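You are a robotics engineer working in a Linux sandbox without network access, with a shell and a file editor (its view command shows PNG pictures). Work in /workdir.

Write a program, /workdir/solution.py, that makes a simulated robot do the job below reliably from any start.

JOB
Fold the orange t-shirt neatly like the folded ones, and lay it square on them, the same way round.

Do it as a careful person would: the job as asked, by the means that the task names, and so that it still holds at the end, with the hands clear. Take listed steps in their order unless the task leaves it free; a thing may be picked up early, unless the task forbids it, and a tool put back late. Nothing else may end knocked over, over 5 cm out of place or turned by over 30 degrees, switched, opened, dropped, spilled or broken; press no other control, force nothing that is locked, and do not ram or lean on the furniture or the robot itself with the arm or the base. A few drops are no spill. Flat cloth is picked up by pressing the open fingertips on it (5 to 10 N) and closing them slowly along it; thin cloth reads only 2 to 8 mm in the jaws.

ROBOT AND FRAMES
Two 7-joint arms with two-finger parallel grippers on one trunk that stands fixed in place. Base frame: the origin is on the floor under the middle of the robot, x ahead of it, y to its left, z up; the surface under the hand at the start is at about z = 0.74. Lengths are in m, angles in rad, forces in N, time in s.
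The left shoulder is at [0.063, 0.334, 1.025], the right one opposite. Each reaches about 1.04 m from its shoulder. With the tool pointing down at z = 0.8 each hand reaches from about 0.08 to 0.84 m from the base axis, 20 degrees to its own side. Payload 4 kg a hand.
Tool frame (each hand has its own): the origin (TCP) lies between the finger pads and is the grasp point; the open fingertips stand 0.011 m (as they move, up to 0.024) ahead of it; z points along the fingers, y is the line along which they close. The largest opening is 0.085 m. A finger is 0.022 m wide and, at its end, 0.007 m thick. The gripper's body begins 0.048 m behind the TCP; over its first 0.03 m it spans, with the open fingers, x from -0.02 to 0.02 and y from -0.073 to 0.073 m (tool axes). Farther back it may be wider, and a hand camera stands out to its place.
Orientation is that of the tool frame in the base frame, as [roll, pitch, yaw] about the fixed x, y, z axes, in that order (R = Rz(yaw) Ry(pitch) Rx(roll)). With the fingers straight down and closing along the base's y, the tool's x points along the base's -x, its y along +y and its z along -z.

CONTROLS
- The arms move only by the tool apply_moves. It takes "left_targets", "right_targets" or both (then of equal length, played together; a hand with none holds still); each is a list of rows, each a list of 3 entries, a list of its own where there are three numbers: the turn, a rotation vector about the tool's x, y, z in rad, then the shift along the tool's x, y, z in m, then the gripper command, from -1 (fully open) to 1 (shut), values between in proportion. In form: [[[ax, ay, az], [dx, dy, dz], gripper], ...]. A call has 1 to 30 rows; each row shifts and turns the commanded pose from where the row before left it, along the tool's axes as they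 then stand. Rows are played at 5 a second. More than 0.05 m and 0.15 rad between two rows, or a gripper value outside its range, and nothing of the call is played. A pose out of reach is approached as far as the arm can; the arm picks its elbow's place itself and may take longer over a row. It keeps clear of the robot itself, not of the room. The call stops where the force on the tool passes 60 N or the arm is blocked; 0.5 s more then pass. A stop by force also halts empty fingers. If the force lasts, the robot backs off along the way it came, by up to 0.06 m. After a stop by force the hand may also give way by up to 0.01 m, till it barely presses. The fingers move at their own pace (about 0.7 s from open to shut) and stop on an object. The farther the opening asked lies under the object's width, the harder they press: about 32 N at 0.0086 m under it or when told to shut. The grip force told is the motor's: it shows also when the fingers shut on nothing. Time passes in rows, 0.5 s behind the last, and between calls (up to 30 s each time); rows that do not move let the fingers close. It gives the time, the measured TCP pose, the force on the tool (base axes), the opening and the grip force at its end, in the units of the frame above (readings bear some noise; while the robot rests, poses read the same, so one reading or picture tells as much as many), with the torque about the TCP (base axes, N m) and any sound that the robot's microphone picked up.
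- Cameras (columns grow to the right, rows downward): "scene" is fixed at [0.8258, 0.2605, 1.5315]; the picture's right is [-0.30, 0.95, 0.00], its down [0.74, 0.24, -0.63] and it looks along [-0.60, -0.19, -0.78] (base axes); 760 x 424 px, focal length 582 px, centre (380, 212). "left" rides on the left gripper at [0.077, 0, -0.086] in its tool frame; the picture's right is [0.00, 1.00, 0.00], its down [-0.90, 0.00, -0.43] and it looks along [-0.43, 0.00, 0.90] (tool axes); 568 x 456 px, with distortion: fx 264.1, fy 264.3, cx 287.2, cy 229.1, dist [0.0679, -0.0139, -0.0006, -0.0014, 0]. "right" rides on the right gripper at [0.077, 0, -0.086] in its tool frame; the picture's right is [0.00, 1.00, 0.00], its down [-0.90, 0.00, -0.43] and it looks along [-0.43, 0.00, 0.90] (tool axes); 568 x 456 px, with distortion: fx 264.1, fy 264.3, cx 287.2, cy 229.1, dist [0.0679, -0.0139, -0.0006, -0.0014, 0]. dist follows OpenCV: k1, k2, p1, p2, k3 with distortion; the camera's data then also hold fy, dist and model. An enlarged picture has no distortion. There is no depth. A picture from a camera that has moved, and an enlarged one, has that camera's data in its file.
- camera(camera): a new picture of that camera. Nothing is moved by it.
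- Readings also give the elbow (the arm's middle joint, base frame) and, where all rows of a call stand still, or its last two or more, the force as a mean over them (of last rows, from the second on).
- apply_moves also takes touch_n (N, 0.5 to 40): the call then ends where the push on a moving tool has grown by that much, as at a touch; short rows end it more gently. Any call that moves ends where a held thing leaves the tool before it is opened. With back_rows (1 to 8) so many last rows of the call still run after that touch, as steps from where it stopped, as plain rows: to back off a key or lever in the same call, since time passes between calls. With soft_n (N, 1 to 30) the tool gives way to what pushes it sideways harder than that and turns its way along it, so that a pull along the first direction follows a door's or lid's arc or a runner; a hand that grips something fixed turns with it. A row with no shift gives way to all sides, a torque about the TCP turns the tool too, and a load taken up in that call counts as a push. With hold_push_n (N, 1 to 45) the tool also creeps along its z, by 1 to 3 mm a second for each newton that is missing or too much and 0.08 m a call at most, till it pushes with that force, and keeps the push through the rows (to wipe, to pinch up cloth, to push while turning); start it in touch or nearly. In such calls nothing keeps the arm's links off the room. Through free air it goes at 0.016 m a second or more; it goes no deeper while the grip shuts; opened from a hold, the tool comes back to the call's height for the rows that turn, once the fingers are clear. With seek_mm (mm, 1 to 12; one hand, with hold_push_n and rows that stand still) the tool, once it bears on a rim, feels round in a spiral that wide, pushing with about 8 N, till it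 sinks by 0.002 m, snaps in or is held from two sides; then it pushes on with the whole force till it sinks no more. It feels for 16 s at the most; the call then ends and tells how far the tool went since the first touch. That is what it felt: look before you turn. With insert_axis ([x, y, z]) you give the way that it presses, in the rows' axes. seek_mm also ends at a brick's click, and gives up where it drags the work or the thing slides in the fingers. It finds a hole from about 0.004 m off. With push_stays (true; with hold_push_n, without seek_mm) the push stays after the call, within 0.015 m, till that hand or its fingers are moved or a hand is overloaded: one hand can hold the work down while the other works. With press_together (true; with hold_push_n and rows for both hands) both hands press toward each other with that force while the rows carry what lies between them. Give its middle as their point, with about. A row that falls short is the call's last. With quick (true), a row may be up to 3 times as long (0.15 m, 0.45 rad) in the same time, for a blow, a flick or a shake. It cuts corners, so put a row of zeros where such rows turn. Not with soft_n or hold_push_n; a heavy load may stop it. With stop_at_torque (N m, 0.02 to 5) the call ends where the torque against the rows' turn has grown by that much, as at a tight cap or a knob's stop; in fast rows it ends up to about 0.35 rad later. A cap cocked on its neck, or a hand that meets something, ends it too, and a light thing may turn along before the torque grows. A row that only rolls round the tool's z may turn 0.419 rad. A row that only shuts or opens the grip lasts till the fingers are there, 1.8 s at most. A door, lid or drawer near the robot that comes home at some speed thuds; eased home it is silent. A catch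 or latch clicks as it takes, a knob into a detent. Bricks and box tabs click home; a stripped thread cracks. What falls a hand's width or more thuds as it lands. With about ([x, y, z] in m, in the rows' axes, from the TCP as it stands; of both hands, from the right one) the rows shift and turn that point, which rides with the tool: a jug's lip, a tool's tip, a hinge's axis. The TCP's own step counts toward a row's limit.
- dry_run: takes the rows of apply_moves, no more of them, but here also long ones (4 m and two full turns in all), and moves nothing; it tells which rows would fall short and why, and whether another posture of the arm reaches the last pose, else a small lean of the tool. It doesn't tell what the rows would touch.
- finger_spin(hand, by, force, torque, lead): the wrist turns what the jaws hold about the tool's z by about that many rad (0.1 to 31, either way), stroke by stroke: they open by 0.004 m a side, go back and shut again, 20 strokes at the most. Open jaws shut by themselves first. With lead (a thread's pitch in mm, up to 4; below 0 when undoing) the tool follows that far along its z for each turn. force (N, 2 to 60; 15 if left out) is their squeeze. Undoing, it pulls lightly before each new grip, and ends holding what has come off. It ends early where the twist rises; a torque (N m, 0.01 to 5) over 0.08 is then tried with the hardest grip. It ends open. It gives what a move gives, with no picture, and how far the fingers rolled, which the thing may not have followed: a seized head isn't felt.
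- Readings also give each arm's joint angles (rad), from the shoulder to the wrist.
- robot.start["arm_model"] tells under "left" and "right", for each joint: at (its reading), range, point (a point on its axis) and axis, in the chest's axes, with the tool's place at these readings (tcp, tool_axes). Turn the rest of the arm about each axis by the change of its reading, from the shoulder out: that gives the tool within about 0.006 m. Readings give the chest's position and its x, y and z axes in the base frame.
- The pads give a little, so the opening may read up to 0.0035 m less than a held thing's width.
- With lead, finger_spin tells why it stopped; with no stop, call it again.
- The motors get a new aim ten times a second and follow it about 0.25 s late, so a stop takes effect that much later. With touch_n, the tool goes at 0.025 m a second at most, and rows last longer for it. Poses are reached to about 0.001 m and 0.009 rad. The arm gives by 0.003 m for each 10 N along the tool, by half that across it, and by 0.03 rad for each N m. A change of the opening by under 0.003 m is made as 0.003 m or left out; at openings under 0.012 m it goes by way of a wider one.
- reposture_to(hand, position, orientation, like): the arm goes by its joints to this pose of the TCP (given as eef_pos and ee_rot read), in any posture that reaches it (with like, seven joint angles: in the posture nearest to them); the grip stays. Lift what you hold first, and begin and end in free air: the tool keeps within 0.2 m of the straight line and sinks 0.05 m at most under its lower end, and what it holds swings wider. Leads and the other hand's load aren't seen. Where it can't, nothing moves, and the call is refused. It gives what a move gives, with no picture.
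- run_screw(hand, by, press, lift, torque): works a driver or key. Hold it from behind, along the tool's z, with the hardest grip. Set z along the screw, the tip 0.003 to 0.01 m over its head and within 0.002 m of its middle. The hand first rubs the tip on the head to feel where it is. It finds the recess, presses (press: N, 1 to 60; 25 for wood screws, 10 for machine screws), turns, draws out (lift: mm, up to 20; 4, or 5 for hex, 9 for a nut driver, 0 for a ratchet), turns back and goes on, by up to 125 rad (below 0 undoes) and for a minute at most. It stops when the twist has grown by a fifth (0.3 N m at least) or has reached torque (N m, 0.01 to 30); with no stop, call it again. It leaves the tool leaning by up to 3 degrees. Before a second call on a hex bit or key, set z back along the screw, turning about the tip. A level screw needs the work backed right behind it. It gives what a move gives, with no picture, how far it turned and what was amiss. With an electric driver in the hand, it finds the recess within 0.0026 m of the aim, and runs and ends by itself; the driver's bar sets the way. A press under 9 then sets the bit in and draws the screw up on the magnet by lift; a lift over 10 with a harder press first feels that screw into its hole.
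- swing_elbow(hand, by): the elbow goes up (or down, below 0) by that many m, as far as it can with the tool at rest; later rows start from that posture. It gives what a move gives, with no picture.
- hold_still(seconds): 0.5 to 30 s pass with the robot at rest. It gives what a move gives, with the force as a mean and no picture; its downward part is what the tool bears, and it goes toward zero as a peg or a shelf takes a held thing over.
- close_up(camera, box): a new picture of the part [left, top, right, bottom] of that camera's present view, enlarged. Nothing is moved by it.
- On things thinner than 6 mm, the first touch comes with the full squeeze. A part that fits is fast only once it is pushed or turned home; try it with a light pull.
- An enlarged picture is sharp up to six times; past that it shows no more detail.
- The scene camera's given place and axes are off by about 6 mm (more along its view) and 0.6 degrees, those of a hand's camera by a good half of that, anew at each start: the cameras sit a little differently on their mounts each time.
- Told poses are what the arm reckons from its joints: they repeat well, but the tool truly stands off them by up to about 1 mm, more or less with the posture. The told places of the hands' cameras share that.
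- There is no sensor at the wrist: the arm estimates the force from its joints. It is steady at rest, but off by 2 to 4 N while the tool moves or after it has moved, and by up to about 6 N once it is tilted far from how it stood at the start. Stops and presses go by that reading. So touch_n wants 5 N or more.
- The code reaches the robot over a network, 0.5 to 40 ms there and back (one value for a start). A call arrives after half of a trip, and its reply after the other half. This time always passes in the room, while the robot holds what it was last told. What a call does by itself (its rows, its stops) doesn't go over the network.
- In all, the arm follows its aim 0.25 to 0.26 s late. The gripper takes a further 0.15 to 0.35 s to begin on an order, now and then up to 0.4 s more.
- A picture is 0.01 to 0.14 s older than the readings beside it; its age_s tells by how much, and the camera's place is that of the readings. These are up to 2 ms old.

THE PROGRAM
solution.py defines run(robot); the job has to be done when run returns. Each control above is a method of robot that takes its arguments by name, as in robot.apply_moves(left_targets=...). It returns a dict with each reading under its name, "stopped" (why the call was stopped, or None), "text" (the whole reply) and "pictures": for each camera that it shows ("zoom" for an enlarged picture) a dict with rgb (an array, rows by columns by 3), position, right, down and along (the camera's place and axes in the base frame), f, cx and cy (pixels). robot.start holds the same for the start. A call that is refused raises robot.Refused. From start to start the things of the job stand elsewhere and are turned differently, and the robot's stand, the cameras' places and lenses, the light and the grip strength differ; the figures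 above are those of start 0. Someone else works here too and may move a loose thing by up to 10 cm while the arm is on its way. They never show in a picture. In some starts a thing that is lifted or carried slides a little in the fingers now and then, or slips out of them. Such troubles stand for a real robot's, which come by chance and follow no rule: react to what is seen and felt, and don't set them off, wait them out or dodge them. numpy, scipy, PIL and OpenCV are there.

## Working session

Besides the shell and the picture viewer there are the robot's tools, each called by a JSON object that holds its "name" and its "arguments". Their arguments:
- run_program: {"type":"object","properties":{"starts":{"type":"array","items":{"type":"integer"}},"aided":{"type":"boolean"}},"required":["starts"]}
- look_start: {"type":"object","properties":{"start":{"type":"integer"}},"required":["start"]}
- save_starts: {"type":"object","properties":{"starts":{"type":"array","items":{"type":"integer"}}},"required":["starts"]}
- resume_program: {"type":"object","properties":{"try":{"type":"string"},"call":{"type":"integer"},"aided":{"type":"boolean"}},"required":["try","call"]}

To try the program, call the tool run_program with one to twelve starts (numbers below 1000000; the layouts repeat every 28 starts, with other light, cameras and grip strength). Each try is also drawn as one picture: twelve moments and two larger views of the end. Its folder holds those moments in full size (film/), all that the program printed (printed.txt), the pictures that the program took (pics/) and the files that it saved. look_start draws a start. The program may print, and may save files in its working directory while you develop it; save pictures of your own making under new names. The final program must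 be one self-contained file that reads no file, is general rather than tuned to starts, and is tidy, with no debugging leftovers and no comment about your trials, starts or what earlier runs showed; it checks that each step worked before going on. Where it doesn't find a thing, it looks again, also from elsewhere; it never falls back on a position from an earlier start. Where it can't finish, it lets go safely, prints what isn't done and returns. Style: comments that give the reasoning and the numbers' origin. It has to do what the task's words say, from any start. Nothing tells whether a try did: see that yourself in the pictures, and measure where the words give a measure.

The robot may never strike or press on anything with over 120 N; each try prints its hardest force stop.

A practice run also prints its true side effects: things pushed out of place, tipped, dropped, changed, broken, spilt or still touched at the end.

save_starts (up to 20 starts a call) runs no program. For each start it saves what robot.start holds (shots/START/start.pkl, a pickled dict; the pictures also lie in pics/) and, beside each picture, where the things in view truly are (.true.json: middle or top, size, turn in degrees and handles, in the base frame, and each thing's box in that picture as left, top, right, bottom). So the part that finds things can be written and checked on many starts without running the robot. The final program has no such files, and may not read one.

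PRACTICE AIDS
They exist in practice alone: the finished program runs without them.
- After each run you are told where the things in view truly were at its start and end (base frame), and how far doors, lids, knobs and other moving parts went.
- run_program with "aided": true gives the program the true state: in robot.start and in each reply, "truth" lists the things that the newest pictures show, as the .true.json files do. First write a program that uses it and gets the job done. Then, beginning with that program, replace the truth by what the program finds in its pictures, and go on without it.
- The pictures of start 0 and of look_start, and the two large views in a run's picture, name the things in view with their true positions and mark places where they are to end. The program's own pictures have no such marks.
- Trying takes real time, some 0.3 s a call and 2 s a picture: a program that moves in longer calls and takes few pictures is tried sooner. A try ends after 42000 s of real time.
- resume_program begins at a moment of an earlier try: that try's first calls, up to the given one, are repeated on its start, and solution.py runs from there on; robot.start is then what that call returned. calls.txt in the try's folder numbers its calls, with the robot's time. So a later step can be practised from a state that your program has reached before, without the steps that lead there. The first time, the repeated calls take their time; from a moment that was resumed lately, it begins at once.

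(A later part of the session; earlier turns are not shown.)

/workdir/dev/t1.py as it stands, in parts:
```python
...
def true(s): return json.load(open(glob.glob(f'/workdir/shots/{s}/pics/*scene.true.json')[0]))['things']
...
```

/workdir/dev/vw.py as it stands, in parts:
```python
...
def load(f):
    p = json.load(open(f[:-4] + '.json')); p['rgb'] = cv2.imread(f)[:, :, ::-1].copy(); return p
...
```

```bash
cd /workdir && cat dev/hooks.py dev/devrun.py dev/var.py dev/fin.py dev/corn.py
```

```text
# ================= development hooks =================
import time as _time, pickle as _pickle
_T0 = _time.time()
def LOG(*a):
    with open('log.txt', 'a') as f: print(*a, file=f)
class Logged:
    def __init__(self, robot):
        self._r = robot; self.start = robot.start; self.Refused = robot.Refused; self.n = 0; self.lastT = None
    def __getattr__(self, name):
        fn = getattr(self._r, name)
        def call(**kw):
            self.n += 1
            try: r = fn(**kw)
            except self.Refused as e:
                LOG('REFUSED', name, str(e)[:200]); raise
            if name in ('camera', 'close_up'): LOG(f'#{self.n} {name} {kw["camera"]}'); return r
            extra = [l[:200] for l in r["text"].split("\n") if not l.startswith(("time:", "left_", "right_", "chest")) and "joints allow" not in l]
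            n = len(kw.get('left_targets') or kw.get('right_targets') or [])
            LOG(f"#{self.n} [{_time.time()-_T0:5.0f}s] t={r['time']} {name[:5]}{n}", *[f"{h[0]} {np.round(r[h+'_eef_pos'],3).tolist()} w={r[h+'_gripper_width']} F={np.round(r[h+'_ft_force'],1).tolist()}" for h in HANDS], extra or '')
            LOG('       J', *[np.round(r[h+'_joint angles'],2).tolist() for h in HANDS])
            for t in r.get('truth', []) or []:
                if isinstance(t, dict) and t['name'] == 'orange t-shirt':
                    s = str({k: v for k, v in t.items() if k not in ('name', 'box')})
                    if s != self.lastT: LOG('       T', s)
                    self.lastT = s
            return r
        return call
IDS = {0: [0.8258, 0.2605, 1.5315], 1: [0.6479, 0.6174, 1.2846], 2: [0.9334, -0.0858, 1.3889], 3: [0.8486, -0.0703, 1.4157], 4: [0.8846, 0.1993, 1.3932], 5: [0.8543, 0.3874, 1.3026], 6: [0.9449, -0.1682, 1.3278], 7: [0.9678, -0.1361, 1.3455], 8: [0.8452, 0.3076, 1.4359], 9: [0.1201, -0.3737, 1.4048], 10: [0.7722, -0.2762, 1.435], 11: [0.6558, -0.3373, 1.3404], 12: [0.8667, -0.2659, 1.3509], 13: [0.7577, 0.3821, 1.4451], 14: [0.8978, -0.1532, 1.3711], 15: [0.8518, 0.0021, 1.5064], 16: [0.7939, 0.2441, 1.4439], 17: [0.8714, 0.2983, 1.3339], 18: [0.7764, -0.2526, 1.5277], 19: [0.1356, 0.799, 1.4776], 20: [0.0984, 0.2656, 1.5024], 21: [0.846, 0.1335, 1.3803], 22: [0.8311, 0.3033, 1.3656], 23: [0.8742, 0.1007, 1.3895], 24: [0.7723, 0.1186, 1.5125], 25: [0.9667, -0.1523, 1.3084], 26: [0.8919, 0.1399, 1.4427], 27: [0.9261, 0.2455, 1.4113]}
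def variant(robot):
    p = np.array(robot.start['pictures']['scene']['position'])
    return min(IDS, key=lambda k: np.linalg.norm(p - IDS[k]))
IDS = {0: [0.544, -0.301, 0.004], 1: [0.534, -0.328, -0.016], 2: [0.58, -0.353, 0.034], 3: [0.581, -0.318, 0.006], 4: [0.488, -0.363, 0.028], 5: [0.515, -0.341, 0.004], 6: [0.578, -0.305, 0.034], 7: [0.539, -0.369, 0.006], 8: [0.524, -0.279, -0.004], 9: [0.489, -0.334, 0.024], 10: [0.571, -0.409, -0.018], 11: [0.615, -0.103, -0.018], 12: [0.505, -0.408, -0.024], 13: [0.618, -0.347, -0.016], 14: [0.53, -0.454, 0.042], 15: [0.604, 0.052, 0.02], 16: [0.531, -0.421, 0.012], 17: [0.469, -0.346, 0.02], 18: [0.564, -0.453, 0.014], 19: [0.524, -0.039, -0.002], 20: [0.497, -0.461, -0.002], 21: [0.507, -0.449, -0.026], 22: [0.5, -0.43, 0.01], 23: [0.5, -0.356, -0.016], 24: [0.501, -0.309, -0.004], 25: [0.56, -0.287, -0.004], 26: [0.567, -0.469, -0.002], 27: [0.505, -0.284, 0.018]}
def layout(job):
    return min(IDS, key=lambda k: np.linalg.norm(np.subtract([*job.pile.origin, job.pile.heading / 500], IDS[k]) + [0.005, 0.005, 0]))
def _wrap(name):
    fn = getattr(Job, name)
    def w(self, *a, **k):
        global STEP
        if name in ('spread', 'lay_flat', 'double', 'fold_onto_pile'): STEP = name
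        LOG('>>', name); r = fn(self, *a, **k)
        if name in ('look_at_pile', 'follow_pile'): LOG('   pile', r, np.round(self.pile.origin, 3), round(self.pile.heading, 1), np.round([self.pile.length, self.pile.width, self.pile.top], 3), 'table', self.near, self.far)
        if name == 'look_at_pile' and r: vary(layout(self))
        if name == 'lies_as_seen': LOG('   seen', r)
        if name == 'take': LOG('   grasps', {h: (np.round(g.xy, 3).tolist(), round(g.yaw), round(float(np.degrees(np.arccos(min(1, -g.turn[2, 2]))))), round(g.excess, 3)) for h, g in self.grasps.items()})
        if name == 'carry' and STEP in ('fold_onto_pile', 'double'):
            for c in (('scene', 'left', 'right') if STEP != 'double' else ('scene',)): self.arms.robot.camera(camera=c)
        return r
    w.__name__ = name; setattr(Job, name, w)
STEP = None
for _n in ('look_at_pile', 'follow_pile', 'check_packet', 'put_down', 'lies_as_seen', 'take', 'spread', 'lay_flat', 'double', 'fold_onto_pile', 'look', 'carry'): _wrap(_n)
class DevStop(BaseException): pass
_spread, _count = Job.spread, [0]
ROUNDS = 2
def spread(self):
    _count[0] += 1
    if _count[0] > ROUNDS: raise DevStop()
    return _spread(self)
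Job.spread = spread
_run = run
def run(robot):
    r = Logged(robot)
    setup(r)
    try: _run(r)
    except Trouble as e: print('TROUBLE', e); LOG('TROUBLE', e)
    except DevStop: print('TROUBLE dev stop')
def setup(robot): pass
def vary(v):
    if v in (12, 16, 22, 20): V['near'] = 0.02
    else: V['force'] = (-1, 'right')
    LOG('variant', v, V['near'])
# fin.py RUN [starts]: the packet from above, with the true pile outline
import sys,re
exec(open('/workdir/dev/t1.py').read())
def truth_pile(s):
    for t in true(s%28):
        if t['name'].startswith('folded'): return t
def pile_from_log(d):
    ls=[l for l in open(d+'/log.txt') if l.startswith('   pile')]
    v=[float(x) for x in re.findall(r'-?\d+\.?\d*',ls[-1])]
    return Pile(v[:2],v[2],*v[3:6])
def fine(ps,fr,z,res=0.001,ha=0.25,hl=0.21):
    a,l=np.meshgrid(np.arange(ha,-ha,-res),np.arange(hl,-hl,-res),indexing='ij'); P=fr.point(a,l)
    fin=np.zeros(a.shape); im=np.zeros((*a.shape,3),np.uint8)
    for p in ps:
        u,v,f=project(p,P,z); m=f>fin; im[m]=cv2.remap(p['rgb'],u,v,cv2.INTER_CUBIC)[m]; fin[m]=f[m]
    def px(q):
        aa,ll=fr.local(q); return np.round(np.c_[(hl-ll)/res,(ha-aa)/res]).astype(np.int32)
    return im,px
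if __name__=='__main__':
    out=[]
    ds=sorted(glob.glob(f'/workdir/runs/{sys.argv[1]}_start*'),key=lambda d:int(d.split('start')[1]))
    for d in ds:
        s=int(d.split('start')[1])
        if len(sys.argv)>2 and str(s) not in sys.argv[2:]: continue
        if re.search('TROUBLE|Traceback|is not folded',open(d+'/printed.txt').read()): continue
        ps=pics(os.path.basename(d)); r=[p for k,p in ps.items() if 'right' in k]
        pile=pile_from_log(d)
        im,px=fine(r[-2:],pile,0.79)
        im=np.clip(im*(200/np.percentile(im[...,0],80)),0,255).astype(np.uint8)
        cv2.polylines(im,[px(pile.corners())],True,(0,255,255),1)
        T=open(d+'/log.txt').read(); out.append(label(im,f'{s} ({s%28}) '+' '.join(re.findall(r'variant \d+ (.*)',T)[:1]+re.findall(r'chosen (.*)',T)[-1:])))
    save('p.jpg',tile(out,4))
# corn.py RUN...: the packet's true corners in the true pile's frame (mm; the pile's box is +-186 by +-143)
import sys,re,ast
exec(open('/workdir/dev/fin.py').read().split("if __name__")[0])
for run in sys.argv[1:]:
  for d in sorted(glob.glob(f'/workdir/runs/{run}_start*'),key=lambda d:int(d.split('start')[1])):
    s=int(d.split('start')[1]); T=open(d+'/log.txt').read()
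    if 'check_packet' not in T: continue
    P=truth_pile(s); fr=Frame(P['centre'][:2],P['yaw']+90)
    t=ast.literal_eval([l for l in T.split('\n') if l.startswith('       T')][-1].strip()[2:])
    c=np.array(fr.local(np.array(t['corners'])[:,:2])).T*1000
    o={(a>0,l>0):f'({a:4.0f},{l:4.0f})' for a,l in c}
    f=lambda p:'(%4.0f,%4.0f)'%tuple(np.array(fr.local(np.array(p[:2])))*1000)
    g=re.findall(r"grasps (.*)",T)[-1]; g=re.findall(r"\], (-?\d+), (\d+)",g)
    print(run,str(s).rjust(4),re.findall('chosen (.*)',T)[-1].rjust(8),'FL',o.get((True,True)),'FR',o.get((True,False)),'NL',o.get((False,True)),'NR',o.get((False,False)),'neck',f(t['neck']),'mid',f(t['centre']),'top',t['top_z'],g,'mine',f(pile_from_log(d).origin))
```

```bash
cd /workdir && for s in 1029 1033 1021; do echo == $s; grep -v '^       [JT]' runs/035_start$s/log.txt | awk '/>> fold_onto_pile/{f=1} f' | head -40 | cut -c1-330; done; python dev/corn.py 030 031 035
```

```text
== 1029
>> fold_onto_pile
>> take
   option 1 right 0.005 0.005 [(np.float64(0.0), 0, np.float64(0.0)), (np.float64(0.0), 0, np.float64(0.0))] 0.359 -0.5 0.326
   option 1 left 0.057 0.057 [(np.float64(0.0), 0, np.float64(0.0)), (np.float64(0.0), 0, np.float64(0.0))] 0.359 -0.5 0.326
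   option -1 right -0.043 0.007 [(np.float64(0.0), 0, np.float64(0.0)), (np.float64(0.0), 0, np.float64(0.0))] 0.359 -0.5 0.332
   option -1 left 0.068 0.038 [(np.float64(0.0), 0, np.float64(6.0)), (np.float64(0.0), 0, np.float64(0.0))] 0.359 -0.5 0.332
   chosen -1 right
   lean right 0.0 0 0/0 0/0 0/0 0/0 1/1 2/5 4/13 4/19 2/19 0/17 0/17 -1/17 | 0/15 0/9 0/3 0/0 0/0 0/0 | 0/0 0/0 0/0 0/0 0/0 0/0 0/0 | 0.046
   lean left 0.0 0 0/0 0/0 -3/0 -3/0 -5/1 -9/1 -23/1 -39/0 -48/0 -56/0 -58/0 -59/0 | -56/0 -46/0 -36/0 -28/0 -19/0 -14/0 | -17/0 -22/0 -26/0 -29/0 -34/0 -39/0 -48/0 | 0.052
#106 [ 2784s] t=193.1 repos0 l [0.517, 0.442, 1.203] w=0.0851 F=[2.5, 1.7, 1.6] r [0.518, -0.473, 1.203] w=0.0851 F=[-0.9, 1.0, 0.7] 
#107 [ 2786s] t=193.9 apply1 l [0.517, 0.441, 1.202] w=0.0851 F=[2.3, 1.8, 1.4] r [0.518, -0.473, 1.203] w=0.0851 F=[-0.9, 1.0, 0.8] 
#108 [ 2792s] t=196.2 apply9 l [0.517, 0.441, 1.203] w=0.0851 F=[0.6, 1.8, 2.9] r [0.58, -0.161, 0.963] w=0.0703 F=[1.7, -1.5, 0.4] 
#109 [ 2797s] t=197.3 apply3 l [0.517, 0.441, 1.203] w=0.0851 F=[0.5, 1.8, 2.6] r [0.578, -0.161, 0.854] w=0.0703 F=[0.5, -1.1, 1.0] 
#110 [ 2808s] t=201.6 apply15 l [0.298, -0.121, 0.964] w=0.0713 F=[0.8, 1.6, 1.6] r [0.578, -0.16, 0.855] w=0.0703 F=[-0.3, -1.3, 1.1] 
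#111 [ 2811s] t=202.7 apply3 l [0.315, -0.159, 0.854] w=0.0713 F=[1.6, 0.8, 1.8] r [0.578, -0.16, 0.855] w=0.0703 F=[0.2, -1.2, 1.2] 
>> lies_as_seen
#112 camera right
#113 camera left
   seen True
#114 [ 3068s] t=208.4 apply16 l [0.315, -0.159, 0.794] w=0.0063 F=[1.4, 1.9, 0.5] r [0.578, -0.161, 0.794] w=0.005 F=[-0.6, -0.2, -0.7] 
#115 [ 3186s] t=210.7 apply5 l [0.315, -0.159, 0.794] w=0.0063 F=[1.4, 1.8, 0.4] r [0.578, -0.16, 0.814] w=0.0772 F=[-0.5, -0.2, -0.5] 
#116 [ 3477s] t=215.8 apply17 l [0.315, -0.159, 0.794] w=0.0063 F=[1.5, 1.9, 0.7] r [0.578, -0.161, 0.794] w=0.0079 F=[1.7, -0.7, -1.4] 
   grasps {'right': ([0.578, -0.161], 0, 0, np.float64(0.0)), 'left': ([0.316, -0.159], 0, 0, np.float64(0.0))}
>> carry
#117 [ 3746s] t=221.1 apply24 l [0.355, -0.41, 1.218] w=0.0059 F=[4.0, 1.3, 4.3] r [0.614, -0.491, 1.255] w=0.0076 F=[-3.6, 0.6, -0.8] 
#118 camera scene
#119 camera left
#120 camera right
>> carry
#121 [ 3873s] t=224.6 apply11 l [0.384, -0.265, 1.036] w=0.0059 F=[2.8, 2.1, 1.4] r [0.648, -0.326, 1.056] w=0.0076 F=[-1.5, -2.8, 0.6] 
#122 camera scene
#123 camera left
#124 camera right
>> carry
#125 [ 3995s] t=228.6 apply16 l [0.331, -0.514, 0.818] w=0.0059 F=[2.0, 1.9, 2.6] r [0.59, -0.587, 0.814] w=0.0079 F=[1.0, 3.6, 4.3] 
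#126 camera scene
#127 camera left
#128 camera right
#129 [ 4073s] t=231.1 apply6 l [0.325, -0.542, 0.854] w=0.0347 F=[1.7, 2.1, 4.3] r [0.583, -0.618, 0.847] w=0.0347 F=[0.3, -0.5, -0.3] 
#130 [ 4080s] t=233.7 apply6 l [0.325, -0.323, 0.932] w=0.0347 F=[2.5, 2.6, 3.9] r [0.583, -0.618, 0.927] w=0.0347 F=[-0.3, -1.4, -0.9] 
== 1033
>> fold_onto_pile
>> take
   option 1 right 0.023 0.006 [(np.float64(0.0), 6, np.float64(36.0)), (np.float64(0.0), 0, np.float64(18.0))] 0.365 0.0 0.331
   option 1 left 0.002 0.002 [(np.float64(0.0), 0, np.float64(0.0)), (np.float64(0.0), 0, np.float64(0.0))] 0.365 0.0 0.331
   option -1 right -0.045 0.005 [(np.float64(0.0), 0, np.float64(0.0)), (np.float64(0.0), 0, np.float64(0.0))] 0.365 0.0 0.337
   option -1 left 0.032 0.002 [(np.float64(0.0), 0, np.float64(3.0)), (np.float64(0.0), 0, np.float64(0.0))] 0.365 0.0 0.337
   chosen -1 right
   lean right 0.0 0 2/3 4/6 6/10 9/15 12/20 12/22 11/23 10/26 6/25 3/23 2/23 1/23 | 2/21 2/17 3/13 2/9 2/7 1/5 | 0/1 0/0 0/0 0/0 0/0 0/0 0/0 | 0.046
   lean left 0.0 0 0/0 0/0 0/0 0/0 0/0 -3/0 -11/0 -22/0 -29/0 -38/0 -40/0 -41/0 | -38/0 -28/0 -18/0 -12/0 -10/0 -8/0 | -12/0 -13/0 -13/0 -13/0 -12/0 -15/0 -22/0 | 0.044
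#103 [ 2862s] t=188.4 apply10 l [0.517, 0.565, 1.203] w=0.0853 F=[0.4, 0.2, 0.6] r [0.518, -0.337, 1.203] w=0.0853 F=[-1.0, 0.3, -0.6] 
#104 [ 2870s] t=191.7 apply10 l [0.517, 0.565, 1.203] w=0.0853 F=[0.4, 0.1, 0.7] r [0.646, -0.037, 0.966] w=0.0699 F=[-0.4, -0.3, -0.3] 
#105 [ 2875s] t=193.5 apply3 l [0.517, 0.565, 1.203] w=0.0853 F=[0.2, -0.2, 0.7] r [0.664, -0.025, 0.854] w=0.0699 F=[-0.5, -0.8, -0.8] 
#106 [ 2885s] t=198.3 apply15 l [0.392, -0.01, 0.964] w=0.0705 F=[1.5, -0.6, 1.0] r [0.664, -0.026, 0.854] w=0.0699 F=[-0.9, 0.8, -0.8] 
#107 [ 2889s] t=199.6 apply3 l [0.407, -0.027, 0.854] w=0.0705 F=[1.5, 0.0, 1.9] r [0.664, -0.026, 0.854] w=0.0699 F=[-1.3, 1.0, -0.8] 
>> lies_as_seen
#108 camera right
#109 camera left
   seen True
#110 [ 3140s] t=205.6 apply16 l [0.407, -0.027, 0.795] w=0.0039 F=[-0.6, -1.6, -1.0] r [0.664, -0.027, 0.794] w=0.0044 F=[-1.8, -0.6, -2.0] 
#111 [ 3259s] t=208.1 apply5 l [0.406, -0.027, 0.814] w=0.0772 F=[0.5, -0.3, 0.0] r [0.665, -0.027, 0.814] w=0.0775 F=[-1.6, 0.0, -0.2] 
#112 [ 3518s] t=213.2 apply17 l [0.407, -0.027, 0.794] w=0.0039 F=[-0.2, -0.9, -0.7] r [0.664, -0.027, 0.794] w=0.0073 F=[0.4, 0.0, -1.3] 
#113 [ 3626s] t=215.8 apply5 l [0.407, -0.027, 0.814] w=0.0845 F=[-0.8, -0.1, -1.5] r [0.664, -0.027, 0.794] w=0.0073 F=[0.3, -0.4, -1.4] 
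#114 [ 3875s] t=221.2 apply17 l [0.407, -0.027, 0.794] w=0.0039 F=[0.1, 0.8, -0.2] r [0.664, -0.027, 0.794] w=0.0073 F=[-0.1, -0.5, -0.6] 
   grasps {'right': ([0.664, -0.027], 0, 0, np.float64(0.0)), 'left': ([0.407, -0.027], 0, 0, np.float64(0.0))}
>> carry
#115 [ 4019s] t=226.3 apply23 l [0.402, -0.279, 1.231] w=0.0039 F=[2.1, 1.3, -0.7] r [0.667, -0.301, 1.264] w=0.0073 F=[-2.5, 0.4, -0.8] 
#116 camera scene
#117 camera left
#118 camera right
>> carry
#119 [ 4098s] t=229.1 apply11 l [0.406, -0.124, 1.049] w=0.0036 F=[1.1, -0.8, 0.9] r [0.673, -0.131, 1.063] w=0.0073 F=[-1.3, -1.9, -0.1] 
#120 camera scene
#121 camera left
#122 camera right
>> carry
#123 [ 4228s] t=233.7 apply16 l [0.402, -0.388, 0.819] w=0.0036 F=[1.3, 1.9, 1.9] r [0.666, -0.402, 0.822] w=0.0073 F=[-1.7, 0.7, 1.3] 
#124 camera scene
#125 camera left
#126 camera right
#127 [ 4292s] t=235.7 apply6 l [0.401, -0.419, 0.853] w=0.0348 F=[0.3, -0.4, 0.4] r [0.666, -0.432, 0.856] w=0.0351 F=[-2.0, -0.4, 0.3] 
== 1021
>> fold_onto_pile
>> take
   option 1 right 0.017 0.006 [(np.float64(0.0), 7, np.float64(30.0)), (np.float64(0.0), 1, np.float64(12.0))] 0.359 0.9 0.325
   option 1 left 0.029 0.029 [(np.float64(0.0), 1, np.float64(0.0)), (np.float64(0.0), 1, np.float64(3.0))] 0.359 0.9 0.325
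   option -1 right -0.044 0.005 [(np.float64(0.0), 1, np.float64(0.0)), (np.float64(0.0), 1, np.float64(3.0))] 0.359 0.9 0.33
   option -1 left 0.044 0.013 [(np.float64(0.0), 1, np.float64(9.0)), (np.float64(0.0), 1, np.float64(0.0))] 0.359 0.9 0.33
   chosen -1 right
   lean right 0.0 1 1/1 3/4 6/9 10/14 14/19 13/22 13/27 13/33 9/32 4/31 3/31 3/31 | 3/27 4/25 4/21 5/19 5/17 5/15 | 3/11 1/5 0/1 0/0 0/0 0/0 0/0 | 0.046
   lean left 3.0 1 0/2 -1/3 0/2 0/2 0/2 -5/2 -21/2 -40/0 -46/0 -54/0 -55/0 -55/0 | -52/0 -44/0 -34/0 -26/0 -15/0 -10/0 | -14/0 -15/0 -20/0 -24/0 -26/0 -31/0 -37/0 | 0.041
#101 [ 2939s] t=185.2 apply10 l [0.517, 0.533, 1.201] w=0.0848 F=[-1.6, 0.3, 1.6] r [0.518, -0.374, 1.202] w=0.0852 F=[-0.6, 0.0, 0.8] 
#102 [ 2947s] t=187.8 apply10 l [0.518, 0.534, 1.2] w=0.0852 F=[0.1, -0.1, 0.7] r [0.661, -0.072, 0.964] w=0.0703 F=[-1.1, -1.0, -1.1] 
#103 [ 2952s] t=189.7 apply3 l [0.518, 0.534, 1.2] w=0.0852 F=[0.3, -0.4, 0.6] r [0.68, -0.066, 0.856] w=0.0703 F=[0.3, 0.4, -1.2] 
#104 [ 2964s] t=194.4 apply15 l [0.407, -0.053, 0.964] w=0.0712 F=[-0.6, -0.3, 1.8] r [0.68, -0.067, 0.856] w=0.0703 F=[-0.1, 1.3, 0.5] 
#105 [ 2970s] t=195.9 apply3 l [0.409, -0.057, 0.94] w=0.0712 F=[0.8, 0.3, 1.6] r [0.68, -0.067, 0.856] w=0.0703 F=[0.3, 0.8, 0.4] ['left hand out of reach, approached as far as the arm can: row 1 (row 1: the arm would meet the other arm; short by 0.012 m and 0.0 rad)']
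#106 [ 2973s] t=196.6 apply2 l [0.409, -0.057, 0.94] w=0.0712 F=[1.2, 0.4, 1.1] r [0.68, -0.067, 0.856] w=0.0703 F=[0.4, 0.9, 0.2] ['left hand out of reach, approached as far as the arm can: row 1 (row 1: the arm would meet the other arm; short by 0.043 m and 0.0 rad)']
>> lies_as_seen
#107 camera right
#108 camera left
   seen True
#109 [ 2981s] t=197.8 apply18 l [0.409, -0.057, 0.94] w=0.0712 F=[1.1, 0.4, 1.1] r [0.68, -0.067, 0.842] w=0.0703 F=[1.3, 0.1, 0.0] ['left hand out of reach, approached as far as the arm can: row 1 (row 1: the arm would meet the other arm; short by 0.042 m and 0.0 rad)']
#110 [ 2984s] t=198.5 apply18 l [0.41, -0.059, 0.922] w=0.0712 F=[0.0, 0.1, 0.9] r [0.68, -0.067, 0.834] w=0.0703 F=[0.0, -1.0, -0.3] ['left hand out of reach, approached as far as the arm can: row 1 (row 1: the arm would meet the other arm; short by 0.025 m and 0.0 rad)']
#111 [ 2987s] t=199.3 apply18 l [0.41, -0.058, 0.921] w=0.0712 F=[0.5, 0.4, 1.1] r [0.68, -0.067, 0.826] w=0.0703 F=[-0.3, 0.7, 0.2] ['left hand out of reach, approached as far as the arm can: row 1 (row 1: the arm would meet the other arm; short by 0.035 m and 0.0 rad)']
#112 [ 2990s] t=200.0 apply18 l [0.41, -0.059, 0.92] w=0.0712 F=[0.3, 0.5, 0.9] r [0.68, -0.066, 0.822] w=0.0703 F=[-1.3, 0.0, 1.3] ['left hand out of reach, approached as far as the arm can: row 1 (row 1: the arm would meet the other arm; short by 0.034 m and 0.0 rad)']
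#113 [ 2993s] t=200.7 apply18 l [0.411, -0.059, 0.918] w=0.0708 F=[0.1, 0.8, 1.0] r [0.681, -0.066, 0.82] w=0.0703 F=[-2.1, 1.4, 0.7] ['left hand out of reach, approached as far as the arm can: row 1 (row 1: the arm would meet the other arm; short by 0.034 m and 0.0 rad)']
#114 [ 2995s] t=201.4 apply18 l [0.411, -0.059, 0.918] w=0.0712 F=[0.1, 0.7, 1.0] r [0.68, -0.065, 0.817] w=0.0703 F=[-0.6, -1.2, 0.5] ['left hand out of reach, approached as far as the arm can: row 1 (row 1: the arm would meet the other arm; short by 0.035 m and 0.0 rad)']
>> put_down
#115 [ 3003s] t=203.9 apply6 l [0.41, -0.03, 0.952] w=0.0348 F=[-0.6, 0.2, 1.1] r [0.68, -0.036, 0.853] w=0.0352 F=[0.5, 0.6, 1.0] 
#116 [ 3009s] t=205.6 apply6 l [0.414, 0.191, 1.033] w=0.0352 F=[-0.5, 0.4, 1.2] r [0.663, -0.045, 0.932] w=0.0352 F=[-0.2, 0.1, -0.5] 
>> follow_pile
#117 [ 3019s] t=208.4 repos0 l [0.517, 0.33, 1.203] w=0.0352 F=[0.3, 0.4, 0.5] r [0.663, -0.045, 0.932] w=0.0352 F=[0.1, -0.4, -0.8] 
#118 [ 3023s] t=209.9 apply1 l [0.518, 0.33, 1.202] w=0.0852 F=[-0.4, 0.1, 0.7] r [0.663, -0.045, 0.932] w=0.0352 F=[0.1, -0.5, -0.8] 
#119 [ 3035s] t=213.4 apply11 l [0.518, 0.33, 1.202] w=0.0852 F=[-0.8, 1.2, 0.7] r [0.55, -0.427, 1.202] w=0.0852 F=[-0.6, 0.2, 0.3] 
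#120 camera right
#121 [ 3042s] t=215.5 apply4 l [0.518, 0.33, 1.203] w=0.0852 F=[-0.3, 2.0, 1.5] r [0.551, -0.269, 1.204] w=0.0852 F=[-0.2, 0.6, 0.4] 
#122 camera right
   pile None [ 0.613 -0.348] -8.5 [0.355 0.277 0.769] table 0.3220000000000002 1.134000000000001
>> look
#123 [ 3049s] t=217.6 apply3 l [0.518, 0.33, 1.202] w=0.0852 F=[1.0, 0.5, 0.2] r [0.517, -0.364, 1.202] w=0.0852 F=[0.3, 0.2, 1.5] 
#124 [ 3055s] t=219.3 apply6 l [0.549, 0.096, 1.198] w=0.0852 F=[-0.2, 1.5, 1.0] r [0.516, -0.365, 1.202] w=0.0852 F=[0.0, 0.9, 0.0] 
#125 camera left
030    2   1 left FL ( 149, 132) FR ( 171,-130) NL (-178, 125) NR (-173,-115) neck ( 171, -12) mid ( -11,  -5) top 0.82 [('-1', '0'), ('-1', '3')] mine (  -1,  -5)
030    4   1 left FL ( 136, 149) FR ( 151,-128) NL (-181, 136) NR (-180, -96) neck ( 155,  -1) mid ( -19,   8) top 0.825 [('0', '0'), ('0', '0')] mine (  -2,   6)
030    7   1 left FL ( 147, 138) FR ( 150,-143) NL (-173, 138) NR (-176,-124) neck ( 161,   3) mid ( -14,  -5) top 0.815 [('0', '0'), ('0', '3')] mine (  -6,  -5)
030   11  -1 left FL ( 154, 119) FR ( 142,-173) NL (-167, 107) NR (-179,-149) neck ( 171, -31) mid ( -10, -22) top 0.812 [('-1', '0'), ('5', '18')] mine (  -4, -10)
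030   13  1 right FL ( 133, 120) FR ( 140,-136) NL (-182, 118) NR (-158,-119) neck ( 146,  -9) mid ( -24,  -6) top 0.827 [('6', '30'), ('0', '12')] mine (  -1, -11)
030   15  -1 left FL ( 163, 130) FR ( 142,-154) NL (-157, 140) NR (-187,-140) neck ( 161, -22) mid ( -16,  -9) top 0.817 [('0', '0'), ('12', '3')] mine (  -9,  -9)
030   19 -1 right FL ( 160, 138) FR ( 153,-148) NL (-171, 122) NR (-181,-142) neck ( 169, -14) mid ( -15,  -7) top 0.82 [('0', '12'), ('0', '0')] mine (  -6,  -5)
030   20  1 right FL ( 130, 137) FR ( 129,-141) NL (-190, 124) NR (-151,-138) neck ( 147,  -6) mid ( -25,  -7) top 0.83 [('0', '0'), ('0', '0')] mine (  -7,  -5)
030   21  1 right FL ( 132, 144) FR ( 147,-126) NL (-194, 127) NR (-171,-106) neck ( 156,  -1) mid ( -25,  -1) top 0.838 [('0', '0'), ('0', '0')] mine (  -9,  -2)
030   23   1 left FL ( 156, 127) FR ( 173,-155) NL (-163, 125) NR (-167,-122) neck ( 174, -12) mid (  -5, -12) top 0.831 [('0', '0'), ('0', '0')] mine (   6,  -9)
030   25   1 left FL ( 144, 153) FR ( 144,-136) NL (-179, 135) NR (-182,-109) neck ( 160,   8) mid ( -20,   3) top 0.831 [('0', '0'), ('24', '21')] mine (   2,   1)
030   26  1 right FL ( 129, 138) FR ( 147,-144) NL (-176, 127) NR (-170,-133) neck ( 149,  -1) mid ( -18, -12) top 0.819 [('0', '12'), ('0', '0')] mine (  -3,  -5)
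031   10  1 right FL ( 133, 133) FR ( 153,-137) NL (-188, 125) NR (-187,-114) neck ( 154,  -7) mid ( -19,  -3) top 0.817 [('-1', '12'), ('-1', '0')] mine (  -7,  -2)
031   11  -1 left FL ( 167, 136) FR ( 159,-159) NL (-154, 133) NR (-169,-140) neck ( 179, -19) mid (  -5,  -8) top 0.823 [('0', '0'), ('0', '9')] mine (  -5,  -9)
031   13  1 right FL ( 125, 122) FR ( 137,-144) NL (-167, 128) NR (-176,-108) neck ( 144,  -5) mid ( -25, -10) top 0.831 [('6', '30'), ('0', '12')] mine (  -2, -11)
031   14  1 right FL ( 148, 143) FR ( 154,-140) NL (-173, 133) NR (-187,-113) neck ( 165,  -5) mid ( -15,  -2) top 0.816 [('0', '0'), ('0', '0')] mine (  -0,  -1)
031   16  1 right FL ( 137, 133) FR ( 142,-151) NL (-176, 129) NR (-191,-108) neck ( 158, -10) mid ( -21,  -5) top 0.82 [('0', '0'), ('0', '0')] mine (  -2,  -3)
031   18  1 right FL ( 140, 142) FR ( 153,-157) NL (-179, 130) NR (-178,-127) neck ( 164,  -8) mid ( -15, -10) top 0.822 [('0', '0'), ('0', '0')] mine (  -5,  -5)
031   20  1 right FL ( 131, 137) FR ( 139,-140) NL (-187, 123) NR (-182,-131) neck ( 151,  -2) mid ( -23,  -7) top 0.817 [('-1', '0'), ('-1', '0')] mine (  -8,  -5)
031   21  1 right FL ( 134, 143) FR ( 145,-150) NL (-203, 120) NR (-187,-117) neck ( 154,  -3) mid ( -26,  -5) top 0.819 [('0', '0'), ('0', '0')] mine (  -9,  -3)
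031   22  1 right FL ( 143, 139) FR ( 152,-148) NL (-177, 125) NR (-187,-129) neck ( 159,  -3) mid ( -19, -11) top 0.82 [('-1', '0'), ('-1', '0')] mine (  -1,  -9)
031   26  1 right FL ( 131, 128) FR ( 141,-146) NL (-190, 116) NR (-189,-122) neck ( 145,  -1) mid ( -25,  -6) top 0.819 [('-1', '12'), ('-1', '0')] mine (  -2,  -4)
035   12  1 right FL ( 151, 144) FR ( 155,-147) NL (-171, 122) NR (-166,-128) neck ( 167,  -3) mid (  -7,  -8) top 0.821 [('0', '0'), ('0', '0')] mine (  -5,  -2)
035 1008 -1 right FL ( 162, 149) FR ( 147,-146) NL (-156, 120) NR (-173,-136) neck ( 171, -14) mid (  -2,  -3) top 0.814 [('1', '0'), ('1', '0')] mine (  -2,  -2)
035 1012 -1 right FL ( 157, 135) FR ( 149,-144) NL (-157,  90) NR (-174,-144) neck ( 163, -18) mid (  -5,  -9) top 0.821 [('0', '0'), ('0', '0')] mine (  -0,  -2)
035 1015 -1 right FL ( 171, 123) FR ( 137,-147) NL (-165,  91) NR (-173,-156) neck ( 171,   1) mid (  -5, -16) top 0.819 [('1', '0'), ('1', '3')] mine (  -4,  -5)
035 1018 -1 right FL ( 159, 130) FR ( 148,-149) NL (-160, 108) NR (-173,-156) neck ( 167,  -5) mid (  -7,  -8) top 0.821 [('1', '0'), ('1', '0')] mine (  -5,  -4)
035 1021  1 right FL ( 137, 137) FR ( 133,-135) NL (-184, 130) NR (-188,-110) neck ( 150,  -5) mid ( -27,  -3) top 0.822 [('7', '30'), ('1', '12')] mine (  -5,  -2)
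035 1024  1 right FL ( 154, 139) FR ( 161,-155) NL (-161, 126) NR (-153,-127) neck ( 172,  -3) mid (   2,  -9) top 0.819 [('0', '0'), ('0', '0')] mine (   2,  -4)
035 1028  1 right FL ( 132, 143) FR ( 162,-141) NL (-182, 117) NR (-178,-104) neck ( 173,  -8) mid (  -9,  -5) top 0.821 [('0', '0'), ('0', '0')] mine (  -3,  -4)
035 1029 -1 right FL ( 151, 130) FR ( 143,-171) NL (-160,  79) NR (-176,-152) neck ( 162, -32) mid (  -4, -19) top 0.827 [('0', '0'), ('0', '0')] mine (  -4,  -7)
035 1030  1 right FL ( 145, 134) FR ( 162,-149) NL (-177, 126) NR (-157,-124) neck ( 173,  -5) mid (  -4, -14) top 0.824 [('0', '0'), ('0', '0')] mine (   1,  -6)
035 1031 -1 right FL ( 161, 138) FR ( 154,-143) NL (-155, 101) NR (-179,-135) neck ( 174, -25) mid (  -3, -10) top 0.822 [('-1', '0'), ('-1', '0')] mine (   2,  -5)
035 1033 -1 right FL ( 124, 134) FR ( 160,-150) NL (-189,  92) NR (-166,-153) neck ( 167,  -7) mid ( -13, -11) top 0.822 [('0', '0'), ('0', '0')] mine (   0,   0)
```

```bash
cd /workdir && cat dev/stages.py dev/gap.py dev/t1.py; cat dev/mock2.py dev/mockall.sh
```

```text
# stages.py RUN k [starts]: top view at the k-th look of each run (k may be a list a,b,c)
import sys,re
exec(open('/workdir/dev/t1.py').read())
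def looks(d):
    """lists of pictures for each '>> look'"""
    fs=sorted(glob.glob(d+'/pics/*.png')); fs=[f for f in fs if '/000_' not in f]
    out=[];cur=None;i=0
    for l in open(d+'/log.txt'):
        if l.startswith('>> '): 
            cur=[] ; out.append((l.split()[1],cur))
        elif re.match(r'#\d+ camera',l):
            if cur is not None and i<len(fs): cur.append(fs[i])
            i+=1
    return out
if __name__=='__main__':
    out=[]
    ds=sorted(glob.glob(f'/workdir/runs/{sys.argv[1]}_start*'),key=lambda d:int(d.split('start')[1]))
    ks=[int(k) for k in sys.argv[2].split(',')]
    for d in ds:
        s=int(d.split('start')[1])
        if len(sys.argv)>3 and str(s) not in sys.argv[3:]: continue
        L=[c for n,c in looks(d) if n=='look']
        for k in ks:
            if k>=len(L): continue
            ps=[load(f) for f in L[k] if 'left' in f][-3:]
            im=colour(ps); y=ps[0]['position'][1]
            im=np.clip(im*(200/np.percentile(im[...,0][im[...,0]>0],92)),0,255).astype(np.uint8)
            out.append(label(crop(im,0.15,1.13,y-0.36,y+0.36),f'{s} look{k}'))
    save('p.jpg',tile(out,int(os.environ.get('C',6)),int(os.environ.get('H',400))))
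# gaps between the arms (true joints) wherever the robot complained, and the smallest it accepted
import sys,re,pickle
exec(open('/workdir/dev/fin.py').read().split("if __name__")[0])
from base import Kin
def pts(K,q):
    p,R,_,pt=K.fk(np.array(q)); c=np.array([pt[0]-0.25*UP,pt[1],pt[3],pt[5],pt[6],p-0.1*R[:,2]]); 
    P=np.linspace(c[:-1],c[1:],12).transpose(1,0,2).reshape(-1,3); n=np.repeat(['col','upper','fore','w','hand'],12)
    return P,n,p+R@CAMERA_PLACE,p,R
rows=[]
for d in sorted(glob.glob('/workdir/runs/0[23]*_start*')):
    if not os.path.exists(d+'/log.txt') or int(d.split('/')[-1][:3])<22: continue
    s=int(d.split('start')[1]); st=pickle.load(open(f'/workdir/shots/{s%28}/start.pkl','rb')); K={h:Kin(st,h) for h in HANDS}
    L=open(d+'/log.txt').read().split('\n')
    for a,b in zip(L,L[1:]):
        if not b.strip().startswith('J '): continue
        q=eval(b.strip()[2:].replace('] [','], [')); A=pts(K['left'],q[0]); B=pts(K['right'],q[1])
        D=cdist(A[0],B[0]); i,j=np.unravel_index(D.argmin(),D.shape)
        cl=cdist(A[2][None],B[0])[0]; cr=cdist(B[2][None],A[0])[0]
        m=cdist(arm_points('left',*A[3:])[np.arange(40)%5!=4],arm_points('right',*B[3:])[np.arange(40)%5!=4]).min()
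        rows.append(('other arm' in a,round(D.min(),3),A[1][i],B[1][j],round(cl.min(),3),B[1][cl.argmin()],round(cr.min(),3),A[1][cr.argmin()],round(m,3),d[-11:],a.split()[0]))
seen=set()
for r in rows:
    if r[0] and r[9] not in seen: print(*r); seen.add(r[9])
print('accepted'); ok=[r for r in rows if not r[0]]
for r in sorted(ok,key=lambda r:r[1])[:10]: print(*r)
print('camera')
for r in sorted(ok,key=lambda r:min(r[4],r[6]))[:10]: print(*r)
import sys; sys.path.insert(0,'/workdir/dev')
import vw, glob, json, os
from vw import load, tile, label, save
src=''.join(open('/workdir/dev/src/'+f).read() for f in sorted(os.listdir('/workdir/dev/src')) if f.endswith('.py'))
exec(src)
def pics(run): return {os.path.basename(f)[:-4]: load(f) for f in sorted(glob.glob(f'/workdir/runs/{run}/pics/*.png'))}
def colour(ps, z=CLOTH):
    fin=np.zeros(GRID.shape[:2]); im=np.zeros((*fin.shape,3),np.uint8)
    for p in ps:
        u,v,f=project(p,GRID,z); m=f>fin; im[m]=cv2.remap(p['rgb'],u,v,cv2.INTER_LINEAR)[m]; fin[m]=f[m]
    return im
def outline(im,m,c=(0,255,0)):
    im[m&~ndimage.binary_erosion(m)]=c; return im
def dot(im,p,c=(0,0,255),r=3):
    q=np.round((np.asarray(p)-GRID[0,0])/CELL).astype(int); cv2.circle(im,(int(q[1]),int(q[0])),r,c,-1)
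def line(im,a,b,c=(0,255,255)):
    q=np.round((np.array([a,b])-GRID[0,0])/CELL).astype(int); cv2.line(im,(int(q[0,1]),int(q[0,0])),(int(q[1,1]),int(q[1,0])),c,1)
def crop(im,x0,x1,y0,y1):
    i=lambda v,k:max(0,int(round((v-GRID[0,0,k])/CELL)))
    return np.ascontiguousarray(im[i(x0,0):i(x0,0)+int((x1-x0)/CELL),i(y0,1):i(y0,1)+int((y1-y0)/CELL)][::-1,::-1])
def true(s): return json.load(open(glob.glob(f'/workdir/shots/{s}/pics/*scene.true.json')[0]))['things']
SS=[8,10,11,12,13,14,15,17,19,20,21,26]
"""Kinematics and drawn pictures: catches exceptions, unreachable rows and arms too near each other."""
import sys, os, pickle, json, glob, importlib.util, time
sys.path.insert(0, '/workdir/dev')
import numpy as np, cv2
from scipy.spatial.transform import Rotation as Rot
from base import Kin, HANDS, LAY
from mock import Mock
HALF = [(0, .0685), (-.025, .10), (-.034, .143), (-.075, .235), (-.2, .29), (-.28, .27), (-.28, .237), (-.687, .22)]
def shirt(lo=-1, hi=1):
    p = [(-.02, 0), (-.015, .04)] + HALF
    p = np.array(p + [(a, -b) for a, b in p[::-1]]); p[:, 1] = p[:, 1].clip(lo, hi); return p
def place(p, o, a):
    c, s = np.cos(np.radians(a)), np.sin(np.radians(a)); return np.asarray(p) @ np.array([[c, s], [-s, c]]) + o
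class M(Mock):
    def __init__(self, s):
        super().__init__(s); L = LAY[int(s) % 28]; self.k = 0; self.held = False; self.gap = (9,)
        self.xe = min((0.22, 0.27, 0.32, 0.37), key=lambda x: abs(L['c'][0] - 0.255 - x)); self.xe = min(self.xe, L['c'][0] - 0.24)
        q = shirt(-.138, .138); q[:, 0] = q[:, 0].clip(-.356, 1) + .178; self.pile = place(q, L['p'], L['yaw'] + 90)
        self.cloth = place([(.17, .07), (.15, 0), (.17, -.07), (.14, -.19), (.07, -.2), (.06, -.11), (-.23, -.04), (-.15, .1), (-.07, .1), (-.07, .18), (.12, .15)], L['c'], 0)
        rng = np.random.default_rng(0); self.tex = cv2.GaussianBlur(rng.normal(1, .5, (700, 1000)).astype(np.float32), (0, 0), 2)
    def apply_moves(self, left_targets=None, right_targets=None, **kw):
        n = len(left_targets or right_targets)
        for i in range(n):
            if i == 0: P = {h: self.K[h].fk(self.q[h])[:2] for h in HANDS}; worst = {}
            for h, rows in zip(HANDS, (left_targets, right_targets)):
                if not rows: continue
                a, d, g = rows[i]; p, R = P[h]
                assert np.linalg.norm(d) <= (0.15 if kw.get('quick') else 0.05) and np.linalg.norm(a) <= 0.15 and -1 <= g <= 1 and n <= 30
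                P[h] = p + R @ d, R @ Rot.from_rotvec(a).as_matrix()
                self.q[h], e = self.K[h].ik(*P[h], self.q[h], margin=0.0, iters=25)
                if e > max(0.003, worst.get(h, (0,))[0]): worst[h] = (round(e, 3), i, np.round(P[h][0], 3), np.round(self.q[h], 2))
                self.w[h] = max(0.006, (1 - g) / 2 * 0.085)
            pts = []
            for h in HANDS:
                p, R, _, pt = self.K[h].fk(self.q[h]); c = np.array([pt[1], pt[3], pt[5], p - 0.15 * R[:, 2]]); pts.append(np.linspace(c[:-1], c[1:], 10).reshape(-1, 3))
            self.gap = min(self.gap, (round(np.linalg.norm(pts[0][:, None] - pts[1], axis=2).min(), 3), self.n + 1))
            shut = self.w["left"] < 0.007
            if self.held and not shut: self.release(P)
            self.held = shut
        for h in worst: print('  SHORT call', self.n + 1, 'phase', self.k, h, *worst[h])
        self.t += 0.2 * n + 0.5
        return self.reply()
    def release(self, P):
        self.k += 1; l, r = (P[h][0] + 0.02 * P[h][1][:, 2] for h in HANDS); m = (l + r)[:2] / 2
        if self.k == 1: self.cloth = place([(0, .225), (0, -.225), (.5, -.28), (.5, .28)], (self.xe + .1, m[1]), 2)
        if self.k == 2: self.o = m + (0.667, 0); self.cloth = place(shirt(), self.o, 0)
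        if self.k == 3: q = shirt(); q[:, 0] = q[:, 0].clip(-.356, 1); self.cloth = place(q, m + (0.34, 0), 0)
        if self.k == 4: self.cloth = self.pile
        print('   release', self.k, np.round(l, 3), np.round(r, 3), 't', round(self.t)) if os.environ.get('V') else 0
    def camera(self, camera):
        r = self.reply(); base = self.start['pictures'][camera]
        if camera == 'scene': r['pictures'] = {camera: base}; return r
        p, R = self.K[camera].fk(self.q[camera])[:2]
        pic = dict(dist=np.zeros(5), f=264.0, cx=284.0, cy=228.0, position=p + R @ [.077, 0, -.086], right=R[:, 1], down=R @ [-.9026, 0, -.4305], along=R @ [-.4305, 0, .9026])
        u, v = np.meshgrid(np.arange(568) + .5, np.arange(456) + .5)
        ray = ((u - 284) / 264)[..., None] * pic['right'] + ((v - 228) / 264)[..., None] * pic['down'] + pic['along']
        def look(z, img):
            h = pic['position'] + ray * ((z - pic['position'][2]) / np.minimum(ray[..., 2:], -1e-3))
            return cv2.remap(img, ((h[..., 1] + 1) / .002).astype(np.float32), (h[..., 0] / .002).astype(np.float32), cv2.INTER_LINEAR)
        def poly(q): m = np.zeros((700, 1000), np.float32); cv2.fillPoly(m, [np.round(np.c_[(q[:, 1] + 1), q[:, 0]] / .002).astype(np.int32)], 1); return m
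        tab = poly(np.array([(self.xe, -1), (self.xe + .815, -1), (self.xe + .815, 1), (self.xe, 1)]))
        im = 60 + look(.74, tab)[..., None] * np.array([105, 90, 70.]); o = np.array([220, 115, 55.])
        a = look(.742, poly(self.cloth) * tab)[..., None]; im = im * (1 - a) + a * o
        a = look(.772, poly(self.pile))[..., None]; im = im * (1 - a) + a * o * look(.772, self.tex)[..., None]
        pic['rgb'] = im.clip(0, 255).astype(np.uint8); r['pictures'] = {camera: pic}; return r
if __name__ == '__main__':
    os.makedirs('/tmp/mock', exist_ok=True); os.chdir('/tmp/mock')
    spec = importlib.util.spec_from_file_location('sol', '/workdir/solution.py'); m = importlib.util.module_from_spec(spec); spec.loader.exec_module(m)
    for s in sys.argv[1:]:
        open('log.txt', 'w'); r = M(s); t = time.time(); m.run(r); print('start', s, 'time', round(r.t), 'calls', r.n, 'releases', r.k, 'gap', r.gap, 'cpu', round(time.time() - t))
#!/bin/bash
cd /workdir/dev
run(){ for s in "$@"; do mkdir -p /tmp/m$s; sed "s#/tmp/mock#/tmp/m$s#g" mock2.py > /tmp/m$s/m.py; echo "$(python /tmp/m$s/m.py $s 2>&1 | grep -v 'does not cover' | grep -v 'call 3[78]' | sed 's/np.float64//g; s/time.*gap//' | cut -c1-150 | tr '\n' ' ') $(grep -E 'option|chosen' /tmp/m$s/log.txt | sed 's/np.float64//g; s/\].*//; s/(0.0), //g; s/\.0)/)/g; s/[][(),]//g' | cut -c10-70 | tr '\n' '|') END $(grep '^   lean' /tmp/m$s/log.txt | awk '{printf "%s %s  ", $(NF-2), $NF}')"; done; }
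(run $(seq 0 13) > /tmp/a.txt &  run $(seq 14 27) > /tmp/b.txt; wait); cat /tmp/a.txt /tmp/b.txt
```

```bash
cd /workdir && grep '^       T' runs/035_start12/log.txt | tail -1; python - <<'E'
import json,glob
for t in json.load(open(glob.glob('/workdir/shots/12/pics/*scene.true.json')[0]))['things']: print(t)
E
ls runs/035_start12 runs/035_start12/film | head -40
python - <<'E'
import glob,re
for d in sorted(glob.glob('/workdir/runs/0[23]*_start*'),key=lambda d:(d.split('/')[-1][:3],int(d.split('start')[1]))):
    if int(d.split('/')[-1][:3])<24: continue
    try: T=open(d+'/log.txt').read()
    except: continue
    if '>> fold_onto_pile' not in T: continue
    S=T.split('>> fold_onto_pile')[-1].split('>> carry')[0]
    ws=re.findall(r'apply1[67] l \S+ \S+ \S+ w=(\S+) .* r \S+ \S+ \S+ w=(\S+)',S.split('seen')[-1])
    print(d.split('/')[-1],re.findall('chosen (.*)',S),ws)
E
```

```text
       T {'centre': [0.497, -0.414, 0.792], 'corners': [[0.683, -0.299, 0.79], [0.363, -0.253, 0.802], [0.316, -0.499, 0.809], [0.626, -0.584, 0.8]], 'top_z': 0.821, 'own_corners': [[0.643, -0.377, 0.781], [0.621, -0.496, 0.787], [0.558, -0.447, 0.78], [0.563, -0.467, 0.797]], 'lies_open': 0.28, 'neck': [0.668, -0.446, 0.781]}
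{'name': 'orange t-shirt', 'centre': [0.484, 0.038, 0.764], 'corners': [[0.664, 0.091, 0.743], [0.439, 0.222, 0.742], [0.256, 0.025, 0.746], [0.561, -0.178, 0.743]], 'top_z': 0.823, 'own_corners': [[0.342, 0.148, 0.742], [0.271, 0.064, 0.755], [0.516, -0.156, 0.741], [0.424, 0.133, 0.775]], 'lies_open': 0.27, 'neck': [0.637, 0.02, 0.742], 'box': [338, 257, 581, 424]}
{'name': 'folded orange t-shirt', 'centre': [0.505, -0.408, 0.769], 'size': [0.286, 0.372, 0.02], 'yaw': -102.0, 'tilt': 0, 'foot_top_z': [0.76, 0.779], 'box': [0, 373, 198, 424]}
{'name': 'folded orange t-shirt', 'centre': [0.506, -0.414, 0.749], 'size': [0.286, 0.372, 0.02], 'yaw': -105.0, 'tilt': 0, 'foot_top_z': [0.736, 0.762], 'box': [194, 384, 200, 424]}
runs/035_start12:
calls.txt
film
film.png
log.txt
pics
printed.txt
solution.py

runs/035_start12/film:
00_0s.png
01_22s.png
02_42s.png
03_65s.png
04_84s.png
05_105s.png
06_124s.png
07_148s.png
08_167s.png
09_199s.png
10_220s.png
11_236s.png
024_start26 [] []
025_start0 [] []
025_start4 [] []
025_start7 [] []
025_start11 [] []
025_start13 [] []
025_start14 [] []
025_start15 [] []
025_start20 [] []
025_start24 [] []
025_start25 [] []
025_start26 [] []
026_start0 [] [('0.0068', '0.0072')]
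026_start4 [] [('0.0076', '0.0064')]
026_start7 [] [('0.0067', '0.0073')]
026_start9 [] [('0.0073', '0.006')]
026_start11 [] [('0.0067', '0.0048'), ('0.0067', '0.0057')]
026_start13 [] [('0.0064', '0.0064')]
026_start14 [] [('0.0072', '0.0075')]
026_start15 [] []
026_start19 [] []
026_start20 [] [('0.0071', '0.0068')]
026_start23 [] [('0.0068', '0.0071')]
030_start2 ['1 left'] [('0.0071', '0.008')]
030_start4 ['1 left'] [('0.0072', '0.0068')]
030_start7 ['1 left'] [('0.0067', '0.0065')]
030_start11 ['-1 left'] [('0.0084', '0.0067')]
030_start13 ['1 right'] [('0.0067', '0.0064')]
030_start15 ['-1 left'] [('0.009', '0.0067')]
030_start19 ['-1 right'] [('0.0071', '0.0065')]
030_start20 ['1 right'] [('0.0068', '0.0068')]
030_start21 ['1 right'] [('0.0071', '0.0068')]
030_start23 ['1 left'] [('0.0071', '0.0071')]
030_start25 ['1 left'] [('0.0068', '0.0071')]
030_start26 ['1 right'] [('0.0063', '0.0073')]
031_start10 ['1 right'] [('0.0064', '0.0064')]
031_start11 ['-1 left'] [('0.0067', '0.0071')]
031_start13 ['1 right'] [('0.0076', '0.0056')]
031_start14 ['1 right'] [('0.0064', '0.0075')]
031_start16 ['1 right'] [('0.0072', '0.0065')]
031_start18 ['1 right'] [('0.0064', '0.0064')]
031_start20 ['1 right'] [('0.0068', '0.0077')]
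031_start21 ['1 right'] [('0.0068', '0.0065')]
031_start22 ['1 right'] [('0.0069', '0.0064')]
031_start25 ['1 right'] []
031_start26 ['1 right'] [('0.0073', '0.0069')]
035_start12 ['1 right'] [('0.0068', '0.0077')]
035_start1008 ['-1 right'] [('0.0061', '0.007')]
035_start1012 ['-1 right'] [('0.006', '0.0064')]
035_start1015 ['-1 right'] [('0.0072', '0.0064')]
035_start1018 ['-1 right'] [('0.0067', '0.0067')]
035_start1021 ['1 right'] [('0.0072', '0.0065')]
035_start1024 ['1 right'] [('0.007', '0.0078')]
035_start1028 ['1 right'] [('0.0064', '0.0068')]
035_start1029 ['-1 right'] [('0.0063', '0.005'), ('0.0063', '0.0079')]
035_start1030 ['1 right'] [('0.0069', '0.0075')]
035_start1031 ['-1 right'] [('0.008', '0.0076')]
035_start1033 ['-1 right'] [('0.0039', '0.0044'), ('0.0039', '0.0073'), ('0.0039', '0.0073')]
```

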